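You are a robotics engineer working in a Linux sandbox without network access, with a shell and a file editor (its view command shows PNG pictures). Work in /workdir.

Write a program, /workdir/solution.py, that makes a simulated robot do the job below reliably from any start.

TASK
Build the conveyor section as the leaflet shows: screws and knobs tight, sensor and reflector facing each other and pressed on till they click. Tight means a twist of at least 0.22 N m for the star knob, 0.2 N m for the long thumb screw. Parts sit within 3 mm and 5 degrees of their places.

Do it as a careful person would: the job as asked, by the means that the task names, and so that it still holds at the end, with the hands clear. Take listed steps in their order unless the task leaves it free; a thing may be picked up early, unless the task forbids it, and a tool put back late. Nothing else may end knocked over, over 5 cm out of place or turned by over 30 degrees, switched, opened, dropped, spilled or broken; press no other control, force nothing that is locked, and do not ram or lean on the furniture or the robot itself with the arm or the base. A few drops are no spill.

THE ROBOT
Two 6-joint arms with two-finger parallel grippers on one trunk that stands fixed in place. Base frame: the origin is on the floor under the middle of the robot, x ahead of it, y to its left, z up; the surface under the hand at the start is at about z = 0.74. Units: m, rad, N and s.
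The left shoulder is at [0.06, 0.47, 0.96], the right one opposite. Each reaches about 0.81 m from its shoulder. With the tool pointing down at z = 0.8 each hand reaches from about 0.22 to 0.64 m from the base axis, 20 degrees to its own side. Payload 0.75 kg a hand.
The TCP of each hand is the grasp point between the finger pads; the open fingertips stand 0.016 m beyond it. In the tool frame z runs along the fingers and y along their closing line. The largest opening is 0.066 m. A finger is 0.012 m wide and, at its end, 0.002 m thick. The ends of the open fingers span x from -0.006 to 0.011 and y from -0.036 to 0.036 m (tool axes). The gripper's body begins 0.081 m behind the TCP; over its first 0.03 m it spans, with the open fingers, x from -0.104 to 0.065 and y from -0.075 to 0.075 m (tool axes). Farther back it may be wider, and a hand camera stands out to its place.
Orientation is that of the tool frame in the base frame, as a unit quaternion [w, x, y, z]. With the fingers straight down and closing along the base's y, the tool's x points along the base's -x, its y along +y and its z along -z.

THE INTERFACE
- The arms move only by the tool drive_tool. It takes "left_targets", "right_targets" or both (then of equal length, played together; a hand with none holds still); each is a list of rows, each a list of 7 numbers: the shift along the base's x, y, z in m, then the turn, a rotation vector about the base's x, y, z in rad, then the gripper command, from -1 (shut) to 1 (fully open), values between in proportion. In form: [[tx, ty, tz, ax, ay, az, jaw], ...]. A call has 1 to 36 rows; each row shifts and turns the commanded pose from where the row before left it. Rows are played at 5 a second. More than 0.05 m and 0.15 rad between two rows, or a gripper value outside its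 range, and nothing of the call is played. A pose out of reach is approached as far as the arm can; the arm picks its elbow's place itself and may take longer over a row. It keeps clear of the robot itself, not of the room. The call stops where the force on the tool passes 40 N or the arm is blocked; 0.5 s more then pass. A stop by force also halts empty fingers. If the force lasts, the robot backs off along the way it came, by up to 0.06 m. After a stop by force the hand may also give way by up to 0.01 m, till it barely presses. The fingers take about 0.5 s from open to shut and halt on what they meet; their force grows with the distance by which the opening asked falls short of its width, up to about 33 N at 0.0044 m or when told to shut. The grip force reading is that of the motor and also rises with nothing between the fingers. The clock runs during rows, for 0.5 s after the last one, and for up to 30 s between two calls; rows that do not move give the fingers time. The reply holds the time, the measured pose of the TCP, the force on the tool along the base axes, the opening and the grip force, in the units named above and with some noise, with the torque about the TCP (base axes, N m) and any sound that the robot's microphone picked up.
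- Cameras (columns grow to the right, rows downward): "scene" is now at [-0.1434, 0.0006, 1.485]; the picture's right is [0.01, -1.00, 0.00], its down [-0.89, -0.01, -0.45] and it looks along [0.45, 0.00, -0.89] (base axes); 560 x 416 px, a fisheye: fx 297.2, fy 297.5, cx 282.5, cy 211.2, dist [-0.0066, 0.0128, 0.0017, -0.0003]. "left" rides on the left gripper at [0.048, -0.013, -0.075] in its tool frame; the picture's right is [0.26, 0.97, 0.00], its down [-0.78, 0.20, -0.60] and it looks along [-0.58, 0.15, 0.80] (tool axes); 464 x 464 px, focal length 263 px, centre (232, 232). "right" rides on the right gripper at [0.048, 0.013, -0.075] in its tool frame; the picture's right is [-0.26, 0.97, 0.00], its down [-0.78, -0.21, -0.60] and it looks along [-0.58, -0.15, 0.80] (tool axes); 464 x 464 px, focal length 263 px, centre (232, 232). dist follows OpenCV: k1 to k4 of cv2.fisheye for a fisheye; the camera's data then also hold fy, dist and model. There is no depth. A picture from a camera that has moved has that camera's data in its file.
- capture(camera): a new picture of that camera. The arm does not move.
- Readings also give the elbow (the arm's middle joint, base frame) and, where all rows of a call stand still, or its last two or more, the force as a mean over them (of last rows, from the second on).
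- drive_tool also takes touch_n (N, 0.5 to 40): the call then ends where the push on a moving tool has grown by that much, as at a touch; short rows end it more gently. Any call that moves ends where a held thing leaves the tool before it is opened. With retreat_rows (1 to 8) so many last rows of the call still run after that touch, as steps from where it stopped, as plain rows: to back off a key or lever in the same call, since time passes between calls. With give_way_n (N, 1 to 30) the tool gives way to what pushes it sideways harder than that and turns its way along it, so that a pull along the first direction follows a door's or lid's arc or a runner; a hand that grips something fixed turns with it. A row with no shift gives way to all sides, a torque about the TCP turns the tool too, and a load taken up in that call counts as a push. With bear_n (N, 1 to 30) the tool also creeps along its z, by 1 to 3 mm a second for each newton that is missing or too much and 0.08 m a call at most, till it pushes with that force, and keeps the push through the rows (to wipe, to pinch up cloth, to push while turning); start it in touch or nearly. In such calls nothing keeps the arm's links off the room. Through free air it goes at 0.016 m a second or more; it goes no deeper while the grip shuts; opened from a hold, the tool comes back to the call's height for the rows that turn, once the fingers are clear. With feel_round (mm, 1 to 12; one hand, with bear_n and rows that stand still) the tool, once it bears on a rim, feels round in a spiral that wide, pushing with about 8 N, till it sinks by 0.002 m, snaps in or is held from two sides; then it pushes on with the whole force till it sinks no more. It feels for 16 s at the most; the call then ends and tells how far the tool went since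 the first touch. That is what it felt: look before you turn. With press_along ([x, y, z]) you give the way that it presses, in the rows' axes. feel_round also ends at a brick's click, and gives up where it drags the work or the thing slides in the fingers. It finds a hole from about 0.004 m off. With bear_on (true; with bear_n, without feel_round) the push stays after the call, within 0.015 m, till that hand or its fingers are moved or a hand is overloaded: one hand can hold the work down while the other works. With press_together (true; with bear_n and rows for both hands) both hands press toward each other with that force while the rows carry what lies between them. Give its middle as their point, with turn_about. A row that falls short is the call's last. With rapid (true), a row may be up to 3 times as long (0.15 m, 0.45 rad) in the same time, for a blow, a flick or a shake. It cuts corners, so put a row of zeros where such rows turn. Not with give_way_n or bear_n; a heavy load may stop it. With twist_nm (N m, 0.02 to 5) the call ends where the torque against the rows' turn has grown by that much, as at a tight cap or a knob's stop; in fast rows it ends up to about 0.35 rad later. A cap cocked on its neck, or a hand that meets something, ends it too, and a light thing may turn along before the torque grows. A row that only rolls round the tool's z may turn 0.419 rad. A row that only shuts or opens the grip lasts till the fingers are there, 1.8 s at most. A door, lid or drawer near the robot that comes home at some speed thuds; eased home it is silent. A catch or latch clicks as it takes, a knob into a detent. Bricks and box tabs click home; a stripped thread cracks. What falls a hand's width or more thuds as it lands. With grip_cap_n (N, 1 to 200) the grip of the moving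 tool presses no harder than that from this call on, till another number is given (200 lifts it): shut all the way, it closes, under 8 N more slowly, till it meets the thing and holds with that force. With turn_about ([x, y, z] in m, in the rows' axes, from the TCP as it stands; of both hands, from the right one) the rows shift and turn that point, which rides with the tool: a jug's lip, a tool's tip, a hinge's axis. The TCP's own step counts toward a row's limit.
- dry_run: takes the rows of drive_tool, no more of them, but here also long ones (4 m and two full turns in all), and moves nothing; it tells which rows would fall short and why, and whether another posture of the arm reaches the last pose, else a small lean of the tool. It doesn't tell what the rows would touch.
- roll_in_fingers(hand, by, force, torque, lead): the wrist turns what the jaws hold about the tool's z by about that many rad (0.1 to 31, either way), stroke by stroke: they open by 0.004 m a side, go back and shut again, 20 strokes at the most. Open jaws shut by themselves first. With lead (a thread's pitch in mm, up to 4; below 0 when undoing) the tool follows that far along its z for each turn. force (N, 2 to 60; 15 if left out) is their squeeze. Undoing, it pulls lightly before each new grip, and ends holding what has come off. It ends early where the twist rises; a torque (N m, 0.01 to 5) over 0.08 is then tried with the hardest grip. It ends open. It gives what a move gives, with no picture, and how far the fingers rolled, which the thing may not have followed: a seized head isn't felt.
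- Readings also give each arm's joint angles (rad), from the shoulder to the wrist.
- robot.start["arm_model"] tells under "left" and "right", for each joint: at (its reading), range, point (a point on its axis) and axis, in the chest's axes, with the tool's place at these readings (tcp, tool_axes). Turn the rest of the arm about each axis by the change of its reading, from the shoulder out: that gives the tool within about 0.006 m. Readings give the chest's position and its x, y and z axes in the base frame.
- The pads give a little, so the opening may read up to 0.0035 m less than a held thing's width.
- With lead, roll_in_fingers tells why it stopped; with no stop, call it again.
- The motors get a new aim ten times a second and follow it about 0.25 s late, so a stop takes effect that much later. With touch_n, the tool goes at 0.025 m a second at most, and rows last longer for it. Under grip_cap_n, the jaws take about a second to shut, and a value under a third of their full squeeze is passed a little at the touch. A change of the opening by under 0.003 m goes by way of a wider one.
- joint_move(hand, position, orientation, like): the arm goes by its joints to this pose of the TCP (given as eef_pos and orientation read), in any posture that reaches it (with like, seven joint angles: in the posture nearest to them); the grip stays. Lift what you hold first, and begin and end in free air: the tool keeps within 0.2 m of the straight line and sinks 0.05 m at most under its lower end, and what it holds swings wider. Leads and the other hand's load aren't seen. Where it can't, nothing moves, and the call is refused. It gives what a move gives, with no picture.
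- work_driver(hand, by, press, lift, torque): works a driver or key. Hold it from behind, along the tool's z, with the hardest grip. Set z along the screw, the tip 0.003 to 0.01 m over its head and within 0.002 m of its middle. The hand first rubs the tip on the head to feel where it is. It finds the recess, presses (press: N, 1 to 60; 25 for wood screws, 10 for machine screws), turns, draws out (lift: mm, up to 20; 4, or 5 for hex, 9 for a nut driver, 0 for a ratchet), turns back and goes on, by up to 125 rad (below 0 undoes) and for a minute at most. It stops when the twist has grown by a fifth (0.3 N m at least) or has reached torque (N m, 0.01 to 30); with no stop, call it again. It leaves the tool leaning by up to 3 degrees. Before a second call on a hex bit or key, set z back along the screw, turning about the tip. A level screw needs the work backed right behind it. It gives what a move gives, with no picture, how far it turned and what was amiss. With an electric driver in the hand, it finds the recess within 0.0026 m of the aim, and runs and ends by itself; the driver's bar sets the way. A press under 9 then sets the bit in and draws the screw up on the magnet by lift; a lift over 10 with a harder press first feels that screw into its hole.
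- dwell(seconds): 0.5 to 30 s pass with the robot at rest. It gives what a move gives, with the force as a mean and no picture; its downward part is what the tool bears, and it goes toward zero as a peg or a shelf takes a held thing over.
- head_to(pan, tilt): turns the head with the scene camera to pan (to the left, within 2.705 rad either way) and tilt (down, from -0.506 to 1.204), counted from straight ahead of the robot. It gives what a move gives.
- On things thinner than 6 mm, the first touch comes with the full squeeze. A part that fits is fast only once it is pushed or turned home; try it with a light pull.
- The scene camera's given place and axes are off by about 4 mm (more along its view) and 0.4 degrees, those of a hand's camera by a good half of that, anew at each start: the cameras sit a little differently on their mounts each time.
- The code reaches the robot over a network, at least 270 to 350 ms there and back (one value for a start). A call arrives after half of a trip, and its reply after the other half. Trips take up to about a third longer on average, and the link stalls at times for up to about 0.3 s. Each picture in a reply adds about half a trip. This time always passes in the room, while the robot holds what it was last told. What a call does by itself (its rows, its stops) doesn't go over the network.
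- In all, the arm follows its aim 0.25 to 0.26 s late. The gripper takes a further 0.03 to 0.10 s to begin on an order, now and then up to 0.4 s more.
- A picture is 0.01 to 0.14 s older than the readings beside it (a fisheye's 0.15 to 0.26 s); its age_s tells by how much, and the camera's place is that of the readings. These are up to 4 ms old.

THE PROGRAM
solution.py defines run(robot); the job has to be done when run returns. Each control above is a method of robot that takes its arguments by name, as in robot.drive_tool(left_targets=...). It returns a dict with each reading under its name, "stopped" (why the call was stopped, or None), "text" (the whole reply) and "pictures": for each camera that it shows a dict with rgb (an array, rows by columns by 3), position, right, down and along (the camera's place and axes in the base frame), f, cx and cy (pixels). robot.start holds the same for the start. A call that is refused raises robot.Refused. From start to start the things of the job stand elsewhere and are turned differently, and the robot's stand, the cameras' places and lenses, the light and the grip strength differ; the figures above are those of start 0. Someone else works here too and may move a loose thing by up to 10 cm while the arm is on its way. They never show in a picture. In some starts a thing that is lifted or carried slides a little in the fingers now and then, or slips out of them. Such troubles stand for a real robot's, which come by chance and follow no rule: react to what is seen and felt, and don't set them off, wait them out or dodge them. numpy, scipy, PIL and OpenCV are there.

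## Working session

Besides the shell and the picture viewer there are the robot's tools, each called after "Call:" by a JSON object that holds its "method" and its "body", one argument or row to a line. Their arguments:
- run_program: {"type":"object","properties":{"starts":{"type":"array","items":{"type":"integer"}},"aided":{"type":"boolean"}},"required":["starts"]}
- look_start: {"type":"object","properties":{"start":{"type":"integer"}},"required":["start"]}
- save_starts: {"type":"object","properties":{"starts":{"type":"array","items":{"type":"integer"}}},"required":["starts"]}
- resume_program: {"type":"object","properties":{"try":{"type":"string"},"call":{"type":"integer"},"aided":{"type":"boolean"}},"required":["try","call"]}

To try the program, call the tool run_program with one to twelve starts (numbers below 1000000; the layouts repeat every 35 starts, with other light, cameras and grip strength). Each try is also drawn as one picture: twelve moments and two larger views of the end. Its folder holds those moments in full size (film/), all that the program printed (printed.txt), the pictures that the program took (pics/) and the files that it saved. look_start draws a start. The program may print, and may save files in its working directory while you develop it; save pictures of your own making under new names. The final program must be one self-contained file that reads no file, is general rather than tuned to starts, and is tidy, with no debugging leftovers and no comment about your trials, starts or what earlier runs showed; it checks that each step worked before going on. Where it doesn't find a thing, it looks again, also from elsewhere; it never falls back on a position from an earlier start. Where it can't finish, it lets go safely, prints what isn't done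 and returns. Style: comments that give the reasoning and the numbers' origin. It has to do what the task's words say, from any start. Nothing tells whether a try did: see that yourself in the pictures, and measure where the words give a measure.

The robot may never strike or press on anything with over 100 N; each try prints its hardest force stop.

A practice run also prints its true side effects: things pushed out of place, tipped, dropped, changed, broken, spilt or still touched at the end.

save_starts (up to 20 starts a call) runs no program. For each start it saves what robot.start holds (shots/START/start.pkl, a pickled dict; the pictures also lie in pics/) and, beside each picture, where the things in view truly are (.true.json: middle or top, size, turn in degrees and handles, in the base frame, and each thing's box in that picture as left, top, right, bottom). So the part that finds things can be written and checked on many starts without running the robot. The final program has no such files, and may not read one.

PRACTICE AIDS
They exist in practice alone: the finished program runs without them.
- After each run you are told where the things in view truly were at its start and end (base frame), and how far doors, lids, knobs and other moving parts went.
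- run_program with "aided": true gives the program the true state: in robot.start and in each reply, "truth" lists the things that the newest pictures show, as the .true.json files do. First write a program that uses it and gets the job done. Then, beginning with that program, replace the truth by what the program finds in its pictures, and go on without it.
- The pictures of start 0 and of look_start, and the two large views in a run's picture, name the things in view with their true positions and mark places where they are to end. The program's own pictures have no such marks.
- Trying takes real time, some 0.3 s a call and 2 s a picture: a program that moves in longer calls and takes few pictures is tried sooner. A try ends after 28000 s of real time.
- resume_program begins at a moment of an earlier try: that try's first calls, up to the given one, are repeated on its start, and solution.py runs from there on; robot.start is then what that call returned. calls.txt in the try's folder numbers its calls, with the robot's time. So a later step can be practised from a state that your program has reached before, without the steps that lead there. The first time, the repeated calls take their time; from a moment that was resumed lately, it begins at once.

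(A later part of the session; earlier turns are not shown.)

```bash
cd /workdir && sed -n 300,560p src/p8*.py
```

```text
        self.let_go(arm)
        self.see_seated(arm, thing, seat)

    def lay_stop(self, arm, thing, seat, entry):
        """Nothing guides the stop, so it is let go once it has landed close to its aim."""
        goal = self.align(arm, seat, 0.004)
        next(self.landings(arm, goal, entry, 14, 0.6 * MM), None)
        self.let_go(arm)
        thing.seat = seat
        self.check_stop(thing)

    def check_stop(self, stop):
        """The screws need the stop's holes nearly over their threads. Until one stands in it, it can be laid anew."""
        seat = at(HOLE_X, 0, PLATE_TOP)
        seen = self.see_seated(self.nearest_arm((self.rig.frame @ seat)[:3, 3]), stop, stop.seat, (0.18, 0.24, 0.21))
        stop.seat = flat(*seen[:2, 3], heading(seen), seat[2, 3])
        off = max(norm(carry(stop.seat, hole) - carry(seat, hole)) for hole in np.outer((-1, 1), EY) * HOLE_Y * MM)
        say("  stop off %.1f" % (off / MM))
        if off > 4 * MM and len(self.spare_parts(SCREW)) == 2:
            self.fitted.pop("end stop", None)
            raise Trouble(f"the end stop lies {off / MM:.1f} mm off its holes")

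    def in_stop(self, seat):
        """A screw's seat, moved to where the stop's hole now is."""
        hole = carry(self.fitted["end stop"].seat, (0, math.copysign(HOLE_Y * MM, seat[1, 3]), 0))
        return shifted(seat, (hole - seat[:3, 3]) * (1, 1, 0))

    def stand_screw(self, arm, thing, seat, entry):
        """The screw stands in the stop's hole until it is gripped anew from above."""
        self.insert(arm, self.in_stop(seat), entry)
        self.let_go(arm, -0.035 * arm.tool()[:3, 2])
        thing.seat = self.in_stop(seat)

    def start_knob(self, arm, thing, seat, entry):
        """The knob would fall off the stud, so it is held until a light pull shows that the thread has caught."""
        seat = min(spins(seat, EZ, range(0, 360, 4)),
                   key=lambda S: abs(inverse(arm.shoulder, self.rig.frame @ S @ inv(arm.held))[5] + STROKE - 0.1))
        for _ in range(2):
            goal = self.align(arm, seat, entry + 0.004)
            if norm(arm.held[:2, 3]) > 2.5 * MM or angle_between(arm.held[:3, 2], -EZ) > 3 * DEG:
                raise Trouble("the star knob has slid off the wrist's axis")
            for error in self.landings(arm, goal, entry, 8, 1.1 * MM):
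                stopped = arm.roll(STROKE, twist_nm=0.3)
                say("   knob", stopped, mmdeg(gap(arm.tool(), goal))[:3], arm.held[:2, 3] / MM, self.rig.heard.strip())
                if not arm.tug():
                    arm.grip(arm.grip_width + SPARE)
                    arm.thing, thing.seat, thing.caught = None, raised(seat, -PITCH), True
                    return
                arm.roll(inverse(arm.shoulder, goal)[5])
        raise Trouble("the star knob's thread would not catch")

    def press_on(self, arm, thing, seat, entry):
        """The sensor and the reflector. They are never pulled at, since a light pull takes them off again."""
        self.rig.heard = ""
        goal = self.insert(arm, seat, entry)
        for depth in (6, 10, 15):
            if "snap" not in self.rig.heard:
                arm.follow([inverse(arm.shoulder, raised(goal, -depth * MM))] * 2, free=False)
        if "snap" not in self.rig.heard:
            raise Trouble(f"the {thing.name} did not click")
        self.let_go(arm)
        turn = gap(self.see_seated(arm, thing, seat), seat)[5]
        say("  eye", self.rig.heard.split(), "%.1f" % (turn / DEG))
        if "pop" in self.rig.heard.rpartition("snap")[2] or abs(turn) > 4 * DEG:
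            raise Trouble(f"the {thing.name} is not fast and square on its pin")

    def take_head(self, thing):
        """Grips the head of a screw or knob over its foot, with the wrist turned back for a stroke. Gives the arm."""
        thread, arm = THREADS[thing.kind], self.nearest_arm((self.rig.frame @ thing.seat)[:3, 3], 0)
        self.use(arm)

        def upright(lean=np.zeros(3)):
            head = carry(self.rig.frame @ shifted(thing.seat, lean), (0, 0, thread.head))
            return pose(rot(EZ * (arm.azimuth(head) + STROKE)) @ DOWN, head + EZ * PAD[2])

        def round_head():
            off = gap(arm.tool(), upright())[:3]
            return norm(off[:2]) < 3 * MM and abs(off[2]) < 6 * MM

        lean, ready = np.zeros(3), False
        if round_head():
            arm.reset_aim()
            arm.grip(thread.width + SPARE)
            if gap(arm.tool(), upright())[2] < -2.5 * MM:  # much lower, the fingertips would sweep the stop's wall
                arm.move(at_height(arm.tool(), upright()[2, 3]))
            ready = round_head() and not arm.roll(-STROKE, twist_nm=0.3)
        if not ready:
            # Slipping fingers walk off sideways, and turning back there would sweep the frame along.
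            if norm(gap(arm.tool(), upright())[:3]) < 0.025:
                arm.grip_width = OPEN
                self.let_go(arm, 0.03 * EZ)
            arm.set_jaws(thread.width + SPARE)
            self.go(arm, raised(upright(), 0.03))
            seen = self.see_seated(arm, thing, thing.seat)
            lean = (carry(seen, (0, 0, thread.head)) - carry(thing.seat, (0, 0, thread.head))) * (1, 1, 0)
            if thing.caught or norm(lean) < 3 * MM:  # that is as likely the camera's error, so the difference is split
                thing.seat, lean = shifted(thing.seat, lean / 2), np.zeros(3)
            arm.set_jaws(thread.width + SPARE)
            self.go(arm, raised(upright(lean), 0.03))
            arm.settle(raised(upright(lean), 0.03), 1.2 * MM, 2)
            if arm.move(upright(lean), 0.06):
                raise Trouble(f"the fingers met something on the way down to the {thing.name}")
        arm.settle(upright(lean), 1.5 * MM, 2)
        say("   straddle", mmdeg(gap(arm.tool(), upright(lean)))[:3], "lean", lean / MM, ready)
        arm.grip_width = arm.grip(0)
        if abs(arm.grip_width + 0.0015 - thread.width) > 0.005:
            raise Trouble(f"the grip on the {thing.name} closed to {arm.grip_width / MM:.0f} mm")
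        if lean.any():
            arm.move(upright(), 0.03, free=False)
        return arm

    def catch_thread(self, place):
        """Gives a screw or knob a turn, and a light pull to see that it has caught.
        If the stop's hole is off the thread, the screw's tip first draws the stop along."""
        thing = self.fitted[place.name]
        for _ in range(3):
            if place.kind is SCREW:
                self.check_stop(self.fitted["end stop"])
                thing.seat = self.in_stop(thing.seat)
            over = at_height(pose(thing.seat[:3, :3], place.seat[:3, 3]), thing.seat[2, 3])
            off = self.rig.frame[:3, :3] @ gap(over, thing.seat)[:3]
            arm = self.take_head(thing)
            goal = arm.tool()
            if norm(off) > 1.2 * MM:
                goal = shifted(goal, off)
                arm.move(raised(arm.tool(), 0.002), free=False)
                arm.settle(raised(goal, 0.002), 0.7 * MM, 3)
            arm.move(raised(goal, -0.002), 0.03, free=False)
            say("  drawn", off / MM, mmdeg(gap(arm.tool(), goal)))
            arm.roll(STROKE, twist_nm=0.16)
            turned = arm.tool()
            thing.seat, thing.caught = over, not arm.tug()
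            if not thing.caught:
                arm.move(turned, 0.03, free=False)
            self.let_go(arm)
            if thing.caught:
                thing.seat = raised(thing.seat, -PITCH)
                return
        del self.fitted[place.name]
        raise Trouble(f"the {thing.name}'s thread would not catch")

    def tighten(self, place):
        """Turns a screw or knob stroke by stroke until the measured twist is over what the task asks."""
        thing, thread = self.fitted[place.name], THREADS[place.kind]
        home, resists, twists = place.seat[2, 3] - thread.travel, False, [0.0]
        wanted = thread.twist + 0.08  # the reading's noise is 0.025 N m
        for stroke in range(18):
            arm = self.take_head(thing)
            start, gripped = arm.joints()[5], arm.tool()
            if not resists:
                # A stop comes a quarter of a second late, so the last turns are made slowly.
                step = 0.42 if thing.seat[2, 3] - home > 3 * MM else 0.12
                arm.follow([inverse(arm.shoulder, raised(gripped, -0.002))], free=False)
                resists = arm.roll(min(STROKE, start + 35.5 * step), step, twist_nm=0.16)
            say("%6.1f stroke" % self.rig.last["t"], stroke, "w %.1f" % (arm.width() / MM), "turned %.2f" % (arm.joints()[5] - start), "%.2f" % arm.twist(), mmdeg(gap(arm.tool(), gripped))[:3], arm.reading("wrist_force"), str(resists)[:40], self.rig.heard.strip())
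            if arm.width() < thread.width - 0.007:
                raise Trouble(f"the fingers slid off the {thing.name}")
            if resists and norm(gap(arm.tool(), gripped)[:2]) < 3 * MM:
                twists.append(arm.bear_round(wanted))
                resists = twists[-1] > 0.14
            thing.seat = raised(thing.seat, -min(PITCH * (arm.joints()[5] - start) / (2 * math.pi), thing.seat[2, 3] - home))
            if twists[-1] >= wanted or sum(twist >= thread.twist for twist in twists) == 2:  # or the grip bears no more
                break
        arm.grip_width = thread.width + 0.01
        self.let_go(arm)
        thing.caught = thing.tight = max(twists) >= thread.twist
        if not thing.tight:
            raise Trouble(f"the {thing.name} turns without getting tight")
        say("  tight, left %.1f" % ((thing.seat[2, 3] - home) / MM))

    # -- the order of things

    def prepare(self):
        for arm in self.arms:
            arm.reset_aim()
            self.park(arm)
        self.find_frame()
        from_head = self.rig.frame
        for arm in self.arms:
            self.calibrate(arm)
        self.head_fix = self.rig.frame @ inv(from_head)
        for thing in self.things:
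            thing.T = self.head_fix @ thing.T
        self.places = leaflet_places(int(np.sign(self.rig.frame[0, 1])))
        self.seek(list(STOCK))

    def find_again(self, kinds):
        """A part that is not on the bench may have fallen on the frame."""
        self.seek(kinds)
        self.hunts += 1
        for kind in kinds:
            spots = [self.lost_at.get(kind)] + list(carry(self.rig.frame, [(0.09, 0, 0), (-0.09, 0, 0)]))
            for spot in spots:
                if self.missing(kind) and spot is not None:
                    self.hunt(kind, spot, 0.6 * math.sin(2 * self.hunts))
        if any(self.missing(kind) for kind in kinds):
            raise Trouble("it was not found")

    def next_step(self):
        """The first thing in the leaflet's order that is not done: (its name, a method, its arguments), or None."""
        if not self.places:
            return "finding the parts", self.prepare, ()
        if lost := [kind for kind in STOCK if self.missing(kind) and kind is not BLOCK]:
            return f"looking for the {lost[0].name}", self.find_again, (lost,)
        self.fitted = {name: t for name, t in self.fitted.items() if t in self.things and t.seat is not None}
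        loose = []
        for place, following in zip(self.places, self.places[1:] + self.places[:1]):
            if place.name not in self.fitted:
                if self.awkwardness(self.rig.frame, self.owners())[1] > self.slack:
                    return "bringing the frame near", self.bring_frame_near, ()
                return f"fitting the {place.name}", self.fit_part, (place,)
            if place.kind in THREADS and not self.fitted[place.name].caught:
                return f"starting the {place.name}", self.catch_thread, (place,)
            loose += [place] * (not self.is_done(place))
            if loose and following.kind is not SCREW:  # the stop has to be free to shift till both screws have caught
                return f"tightening the {loose[0].name}", self.tighten, (loose[0],)
        return None

    def is_done(self, place):
        return place.name in self.fitted and (place.kind not in THREADS or self.fitted[place.name].tight)

    def work(self):
        failures = {}
        while step := self.next_step():
            name, method, arguments = step
            checkpoint(self, name)
            try:
                method(*arguments)
            except Exception as trouble:  # a freak picture that upsets the arithmetic is a trouble like any other
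                print(f"While {name}: {trouble}.")
                say("TROUBLE", name, trouble, "" if isinstance(trouble, Trouble) else __import__("traceback").format_exc())
                failures[name] = failures.get(name, 0) + 1
                for _ in range(3):
                    try:
                        self.recover()
                        if "frame" in str(trouble) and self.places:
                            self.check_frame()
                        break
                    except Trouble as further:
                        print(f"Then: {further}.")
                        say("TROUBLE then", further)
                if failures[name] == 6 or any(arm.thing for arm in self.arms):
                    break
        try:
            for arm in self.arms:
                if arm.thing:  # it is lowered till it rests on something
                    arm.move(at_height(arm.tool(), TABLE + 0.019), 0.05, free=False, touch_n=5)
                    self.let_go(arm)
            self.use(None)
        except Trouble as trouble:
            print(f"While drawing the arm back: {trouble}.")
        left = [place.name for place in self.places if not self.is_done(place)]
        print("The conveyor section is built." if self.places and not left else f"Not done: {', '.join(left) or 'anything'}.")


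def run(robot):
    robot = Counted(robot)
    Job(robot).work()
```

```bash
cd /workdir && cat src/p2*.py
```

```text
# ---------------------------------------------------------------- pictures and outlines

class Shape:
    """A thing's outline for edge matching, and the solids that can hide it. Sizes go in as mm."""

    def __init__(self, spacing):
        self.spacing = spacing
        self.points, self.tangents = np.zeros((0, 3)), np.zeros((0, 3))
        self.boxes, self.rods = [], []

    def path(self, *corners):
        for a, b in zip(np.array(corners[:-1], float), np.array(corners[1:], float)):
            count = max(1, round(norm(b - a) / self.spacing))
            along = (np.arange(count)[:, None] + 0.5) / count
            self.points = np.vstack([self.points, (a + (b - a) * along) * MM])
            self.tangents = np.vstack([self.tangents, np.tile(unit(b - a), (count, 1))])

    def ring(self, centre, radius, axis=2):
        count = max(10, round(2 * math.pi * radius / self.spacing))
        turn = np.arange(count + 1) * 2 * math.pi / count
        circle = np.c_[np.cos(turn), np.sin(turn), 0 * turn] * radius / math.cos(math.pi / count)
        for a, b in zip(np.roll(circle, axis + 1, 1)[:-1] + centre, np.roll(circle, axis + 1, 1)[1:] + centre):
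            self.points = np.vstack([self.points, (a + b) / 2 * MM])
            self.tangents = np.vstack([self.tangents, unit(b - a)])

    def box(self, a, b, edges=False):
        low, high = np.minimum(a, b), np.maximum(a, b)
        self.boxes.append((low * MM, high * MM))
        if edges:
            around = [(low[0], low[1]), (high[0], low[1]), (high[0], high[1]), (low[0], high[1])]
            for z in (low[2], high[2]):
                self.path(*[(*c, z) for c in around + around[:1]])
            for c in around:
                self.path((*c, low[2]), (*c, high[2]))

    def rod(self, start, length, radius, axis=2, rims=(), outline=True):
        """A cylinder along one of the thing's axes; rims names the ends (0, 1) that show as edges."""
        count = max(2, round(length / self.spacing)) if outline else 0
        self.rods.append((np.array(start) * MM, length * MM, radius * MM, axis, count))
        for end in rims:
            self.ring(np.array(start) + np.eye(3)[axis] * length * end, radius, axis)

    def outline(self, eye):
        """Edge points with their tangents; a cylinder's two side lines depend on the eye's place."""
        points, tangents = [self.points], [self.tangents]
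        for start, length, radius, axis, count in self.rods:
            along = np.eye(3)[axis]
            out = eye - start - along * (eye - start)[axis]
            cos = min(radius / max(norm(out), 1e-9), 1.0)
            line = start + np.outer((np.arange(count) + 0.5) / max(count, 1) * length, along)
            for side in (-1, 1):
                sideways = side * math.sqrt(1 - cos ** 2) * np.cross(along, unit(out))
                points.append(line + radius * (cos * unit(out) + sideways))
                tangents.append(np.tile(along, (count, 1)))
        return np.vstack(points), np.vstack(tangents)

    def hides(self, points, eye, grow=-0.4 * MM):
        """Which points have one of the solids between them and the eye."""
        ray = eye - points
        ray = np.where(np.abs(ray) < 1e-9, 1e-9, ray)
        hidden = np.zeros(len(points), bool)
        if self.boxes:
            low, high = np.array(self.boxes).transpose(1, 0, 2)
            t0 = (low - grow - points[:, None]) / ray[:, None]
            t1 = (high + grow - points[:, None]) / ray[:, None]
            hidden |= (np.minimum(t0, t1).max(2).clip(0) < np.maximum(t0, t1).min(2).clip(None, 1)).any(1)
        for start, length, radius, axis, _ in self.rods:
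            o, d = np.roll(points - start, -axis - 1, 1), np.roll(ray, -axis - 1, 1)
            a, b = (d[:, :2] ** 2).sum(1), (o[:, :2] * d[:, :2]).sum(1)
            root = np.sqrt((b ** 2 - a * ((o[:, :2] ** 2).sum(1) - (radius + grow) ** 2)).clip(0))
            t0, t1 = (-grow - o[:, 2]) / d[:, 2], (length + grow - o[:, 2]) / d[:, 2]
            enter = np.maximum((-b - root) / a, np.minimum(t0, t1)).clip(0)
            hidden |= enter < np.minimum((-b + root) / a, np.maximum(t0, t1)).clip(None, 1)
        return hidden

    def distance(self, points):
        """Each point's distance from the solids; 0 inside them."""
        nearest = np.full(len(points), np.inf)
        if self.boxes:
            low, high = np.array(self.boxes).transpose(1, 0, 2)
            outside = np.maximum(low - points[:, None], points[:, None] - high).clip(0)
            nearest = np.sqrt((outside ** 2).sum(2).min(1))
        for start, length, radius, axis, _ in self.rods:
            o = np.roll(points - start, -axis - 1, 1)
            nearest = np.minimum(nearest, np.hypot((np.hypot(o[:, 0], o[:, 1]) - radius).clip(0),
                                                   np.maximum(-o[:, 2], o[:, 2] - length).clip(0)))
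        return nearest

    @cached_property
    def bounds(self):
        corners = np.vstack([self.points] + [np.array(box) for box in self.boxes])
        return corners.min(0), corners.max(0)

    @cached_property
    def middle(self):
        return sum(self.bounds) / 2

    @cached_property
    def solids(self):
        """The corners of each solid."""
        corners = [np.array([(x, y, z) for x, y, z in product(*np.transpose(box))]) for box in self.boxes]
        circle = [(math.cos(a), math.sin(a)) for a in np.arange(12) * math.pi / 6]
        for start, length, radius, axis, _ in self.rods:
            corners.append(start + np.roll([(radius * c, radius * s, h) for c, s in circle for h in (0, length)], axis + 1, 1))
        return corners

    @cached_property
    def size(self):
        return norm(self.bounds[1] - self.bounds[0])

    @cached_property
    def count(self):
        """How many outline points show from a slant above."""
        eye = np.array([0.1, 0.1, 0.3])
        return np.sum(~self.hides(self.outline(eye)[0], eye))

    @cached_property
    def skin(self):
        """A thinned set of surface points, for collision checks."""
        points = np.vstack([self.outline(self.middle + eye)[0] for eye in np.eye(3)])
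        return points[np.unique(np.round(points / 0.008), axis=0, return_index=True)[1]]


class View:
    """One picture with its camera's pose T (columns: right, down, along)."""

    EDGE = 0.02  # the slope of sqrt(brightness) per pixel at which an edge counts half

    def __init__(self, picture):
        self.rgb = np.asarray(picture["rgb"])
        self.focal = np.array([picture["f"], picture.get("fy", picture["f"])])
        self.centre = np.array([picture["cx"], picture["cy"]]) - 0.5
        self.fisheye = picture.get("dist")
        u, _, v = np.linalg.svd(np.c_[picture["right"], picture["down"], picture["along"]])
        self.T = pose(u @ v, picture["position"])
        self.blind = np.zeros(self.rgb.shape[:2], np.uint8)  # pixels that the fingers cover
        self.screens = []  # (shape, pose) of things known to stand in the view
        self.frame_score = 0.0
        # Scaled to a like brightness, and the root evens out the grain of dark and bright parts.
        level = np.percentile(self.rgb[::4, ::4].max(2), 75)
        smooth = cv2.GaussianBlur(np.sqrt(self.rgb.astype(np.float32) * (0.6 / max(level, 30)) + 0.01), (0, 0), 0.7)
        self.gx = cv2.Sobel(smooth, -1, 1, 0, scale=1 / 8)
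        self.gy = cv2.Sobel(smooth, -1, 0, 1, scale=1 / 8)

    def pixels(self, points):
        P = carry(inv(self.T), points)
        if self.fisheye is None:
            return P[..., :2] / np.maximum(P[..., 2:], 1e-3) * self.focal + self.centre
        radius = np.maximum(np.linalg.norm(P[..., :2], axis=-1, keepdims=True), 1e-9)
        angle = np.arctan2(radius, P[..., 2:])
        bent = angle * np.polyval([*self.fisheye[::-1], 1], angle ** 2)
        return P[..., :2] / radius * bent * self.focal + self.centre

    def sees(self, pixels):
        i = np.round(pixels).astype(int)
        ok = (i >= 2).all(-1) & (i < np.array(self.blind.shape[::-1]) - 2).all(-1)
        ok[ok] = self.blind[i[ok][:, 1], i[ok][:, 0]] == 0
        return ok

    def normals(self, points, tangents):
        along = unit(self.pixels(points + 1e-4 * tangents) - self.pixels(points))
        return np.stack([-along[..., 1], along[..., 0]], -1)

    def cone(self, shape, T):
        """The direction in which a shape is seen, and roughly its angular radius."""
        ray = carry(T, shape.middle) - self.T[:3, 3]
        distance = norm(ray)
        return ray / distance, 0.6 * shape.size / distance

    def edges(self, shape, T):
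        """The visible edge points of a shape at pose T, and their tangents."""
        eye = carry(inv(T), self.T[:3, 3])
        local, tangents = shape.outline(eye)
        points = carry(T, local)
        keep = np.flatnonzero(self.sees(self.pixels(points)))
        keep = keep[~shape.hides(local[keep], eye)]
        sight, size = self.cone(shape, T)
        for other, where in self.screens:
            other_sight, other_size = self.cone(other, where)
            if norm(sight - other_sight) < size + other_size and (other is not shape or norm(where[:3, 3] - T[:3, 3]) > 0.015):
                back = inv(where)
                keep = keep[~other.hides(carry(back, points[keep]), carry(back, self.T[:3, 3]), grow=0.5 * MM)]
        return points[keep], tangents[keep] @ T[:3, :3].T

    def match(self, pixels, normals, reach):
        """For each point the offset along its normal to the likeliest parallel edge, and that edge's weight."""
        steps = np.arange(-reach - 1, reach + 1.01, 0.5)
        along = np.c_[normals[:, 1], -normals[:, 0]]
        gx = gy = 0
        for k in (-1.2, 0, 1.2):
            where = ((pixels + k * along)[:, None] + normals[:, None] * steps[:, None]).astype(np.float32)
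            gx = gx + cv2.remap(self.gx, where, None, cv2.INTER_LINEAR) / 3
            gy = gy + cv2.remap(self.gy, where, None, cv2.INTER_LINEAR) / 3
        across, beside = (np.linalg.norm(gx * d[:, 0, None, None] + gy * d[:, 1, None, None], axis=2)
                          for d in (normals, along))
        g = (across - beside).clip(0)
        mid = g[:, 1:-1]
        weight = mid ** 2 / (mid ** 2 + self.EDGE ** 2) * (mid > g[:, :-2]) * (mid >= g[:, 2:])
        k = np.argmax(weight * np.exp(-0.5 * (steps[1:-1] / (0.6 * reach)) ** 2), 1)
        row = np.arange(len(pixels))
        a, b, c = g[row, k], g[row, k + 1], g[row, k + 2]
        peak = 0.25 * (a - c) / np.minimum(a - 2 * b + c, -1e-9)
        return steps[k + 1] + peak * (weight[row, k] > 0), weight[row, k]

    def pulls(self, shape, T, reach):
        """For each visible edge point of a shape: how a nudge moves it across its edge, and its match and normal."""
        points, tangents = self.edges(shape, T)
        if len(points) < 12:
            return None
        pixels, normals = self.pixels(points), self.normals(points, tangents)
        J = np.stack([((self.pixels(points + 1e-5 * e) - pixels) * normals).sum(1) / 1e-5 for e in np.eye(3)], 1)
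        return (np.c_[J, np.cross(points - T[:3, 3], J)], *self.match(pixels, normals, reach), normals)

    @cached_property
    def maps(self):
        """Blurred edge strength, for each of eight directions."""
        maps = []
        for turn in np.arange(8) * math.pi / 8:
            c, s = math.cos(turn), math.sin(turn)
            g = (np.linalg.norm(self.gx * c + self.gy * s, axis=2)
                 - 1.5 * np.linalg.norm(self.gy * c - self.gx * s, axis=2)).clip(0)
            maps.append(cv2.GaussianBlur(g * g / (g * g + self.EDGE ** 2), (0, 0), 1.6))
        return np.array(maps)

    def directions(self, points, tangents):
        normals = self.normals(points, tangents)
        return np.round(np.arctan2(normals[:, 1], normals[:, 0]) / (math.pi / 8)).astype(int) % 8

    def mute_known(self):
        """Takes the edges of the known things out of the maps, so that a search is not drawn to them."""
        points, tangents = (np.vstack(part) for part in zip(*(self.edges(shape, T) for shape, T in self.screens)))
        known = np.zeros(self.maps.shape, np.uint8)
        known[(self.directions(points, tangents), *np.round(self.pixels(points)).astype(int).T[::-1])] = 1
        for k in range(8):
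            self.maps[k][cv2.dilate(known[k - 1] | known[k] | known[k - 7], np.ones((7, 7), np.uint8)) > 0] *= 0.25

    def agreement(self, points, tangents):
        """Mean edge strength under each of several outlines (first axis); quick and blurred, for searching."""
        pixels = self.pixels(points)
        seen = self.sees(pixels)
        i = np.round(pixels).astype(int) * seen[..., None]
        return np.where(seen, self.maps[self.directions(points[len(points) // 2], tangents), i[..., 1], i[..., 0]], 0.08).mean(1)


class Fit:
    """A pose found by edge matching. score is the share of the outline that met an edge,
    count the number of visible outline points, and sureness the inverse covariance of a nudge."""

    def __init__(self, T, score=0.0, count=0, sureness=np.zeros((6, 6))):
        self.T, self.score, self.count, self.sureness = T, score, count, sureness


def spread(shift_mm, turn_deg, axes=np.eye(3)):
    """Inverse covariance of a nudge with these deviations along and about the given axes."""
    W = np.zeros((6, 6))
    W[:3, :3] = axes @ np.diag(1 / (np.ones(3) * shift_mm * MM) ** 2) @ axes.T
    W[3:, 3:] = axes @ np.diag(1 / (np.ones(3) * turn_deg * DEG) ** 2) @ axes.T
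    return W


def robust_step(J, offsets, weights, reach, prior, pull):
    """Weighted least squares that discounts stray matches. Neighbouring points err alike,
    so each counts as if it were only good to the search reach."""
    step = np.zeros(J.shape[1])
    for _ in range(4):
        w = weights / (1 + ((offsets - J @ step) / (0.4 * reach)) ** 2) / reach ** 2
        step = np.linalg.solve((J.T * w) @ J + prior, (J.T * w) @ offsets + prior @ pull)
    return step, weights * np.exp(-0.5 * ((offsets - J @ step) / 0.8) ** 2), (J.T * w) @ J


def fit(views, shape, T, prior, expected=None, reaches=(6, 4, 3, 2, 1.5, 1.5)):
    """Pulls a shape from pose T onto the edges of one picture or a list of them, held to the expected pose by the prior."""
    expected = T if expected is None else expected
    for reach in reaches:
        pulls = list(filter(None, (view.pulls(shape, T, reach) for view in (views if isinstance(views, list) else [views]))))
        if not pulls:
            return Fit(T)
        J, offsets, weights, _ = (np.concatenate(part) for part in zip(*pulls))
        step, met, sureness = robust_step(J, offsets, weights, reach, prior, gap(expected, T))
        T = nudged(T, step)
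    # Many parallel edges count little more than a few, or the sides of a long thing would outvote its ends.
    crowding = np.concatenate([0.02 + ((n @ n[::1 + len(n) // 100].T) ** 8).mean(1) for *_, n in pulls])
    return Fit(T, float(np.average(met, weights=crowding ** -0.8)), len(met), sureness)


def best_slides(views, shape, poses, slides, keep):
    """Each pose goes by whichever of the slides suits the pictures best; gives the few that then suit best."""
    found = []
    for T in poses:
        scores = np.zeros(len(slides))
        for view in views:
            points, tangents = view.edges(shape, T)
            if len(points) >= 12:
                some = slice(None, None, 1 + len(points) * len(views) // 150)
                scores += view.agreement(points[some] + slides[:, None], tangents[some])
        found.append((scores.max(), shifted(T, slides[np.argmax(scores)])))
    return [T for _, T in sorted(found, key=lambda f: -f[0])[:keep]]


def search(view, shape, T, span, turns, keep=4):
    """The likeliest poses among T slid up to span over the table and turned about the vertical."""
    step = 2.5 * norm(T[:3, 3] - view.T[:3, 3]) / view.focal[0]  # the edge maps are that many pixels wide
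    grid = np.arange(-math.ceil(span / step), math.ceil(span / step) + 1) * step
    slides = np.array([(x, y, 0) for x in grid for y in grid])
    middle = carry(T, shape.middle)
    found = []
    for turn in turns:
        turned = swivelled(T, middle, EZ * turn)
        points, tangents = view.edges(shape, turned)
        if len(points) >= 12:
            some = slice(None, None, 1 + len(points) // 160)
            scores = view.agreement(points[some] + slides[:, None], tangents[some])
            for _ in range(keep):
                k = np.argmax(scores)
                found.append((scores[k], turn, slides[k], shifted(turned, slides[k])))
                scores[np.linalg.norm(slides - slides[k], axis=1) < 2.5 * step] = -1
    size = np.ptp(shape.points, axis=0).max() / 2
    chosen = []
    for _, turn, slide, where in sorted(found, key=lambda f: -f[0]):
        if len(chosen) < keep and all(norm(slide - s) + abs(wrap(turn - t)) * size > 2.4 * step for t, s, _ in chosen):
            chosen.append((turn, slide, where))
    return [where for _, _, where in chosen]


def search_aim(view, shape, T, keep=6):
    """The likeliest poses if the camera is aimed up to 7 degrees otherwise than it reads."""
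    points, tangents = view.edges(shape, T)
    if len(points) < 12:
        return []
    some, eye = slice(None, None, 1 + len(points) // 250), view.T[:3, 3]
    grid = np.arange(-32, 33, 2.5) / view.focal[0]
    turns = np.array([(a, b, c * DEG) for a in grid for b in grid for c in (-6, -4, -2, 0, 2, 4, 6)])
    Rs = rot(turns @ view.T[:3, :3].T)
    scores = view.agreement(np.einsum("kij,nj->kni", Rs, points[some] - eye) + eye, tangents[some])
    found = []
    for _ in range(keep):
        k = np.argmax(scores)
        found.append(pose(Rs[k], eye - Rs[k] @ eye) @ T)
        scores[np.linalg.norm((turns - turns[k])[:, :2], axis=1) < 7 / view.focal[0]] = -1
    return found
```

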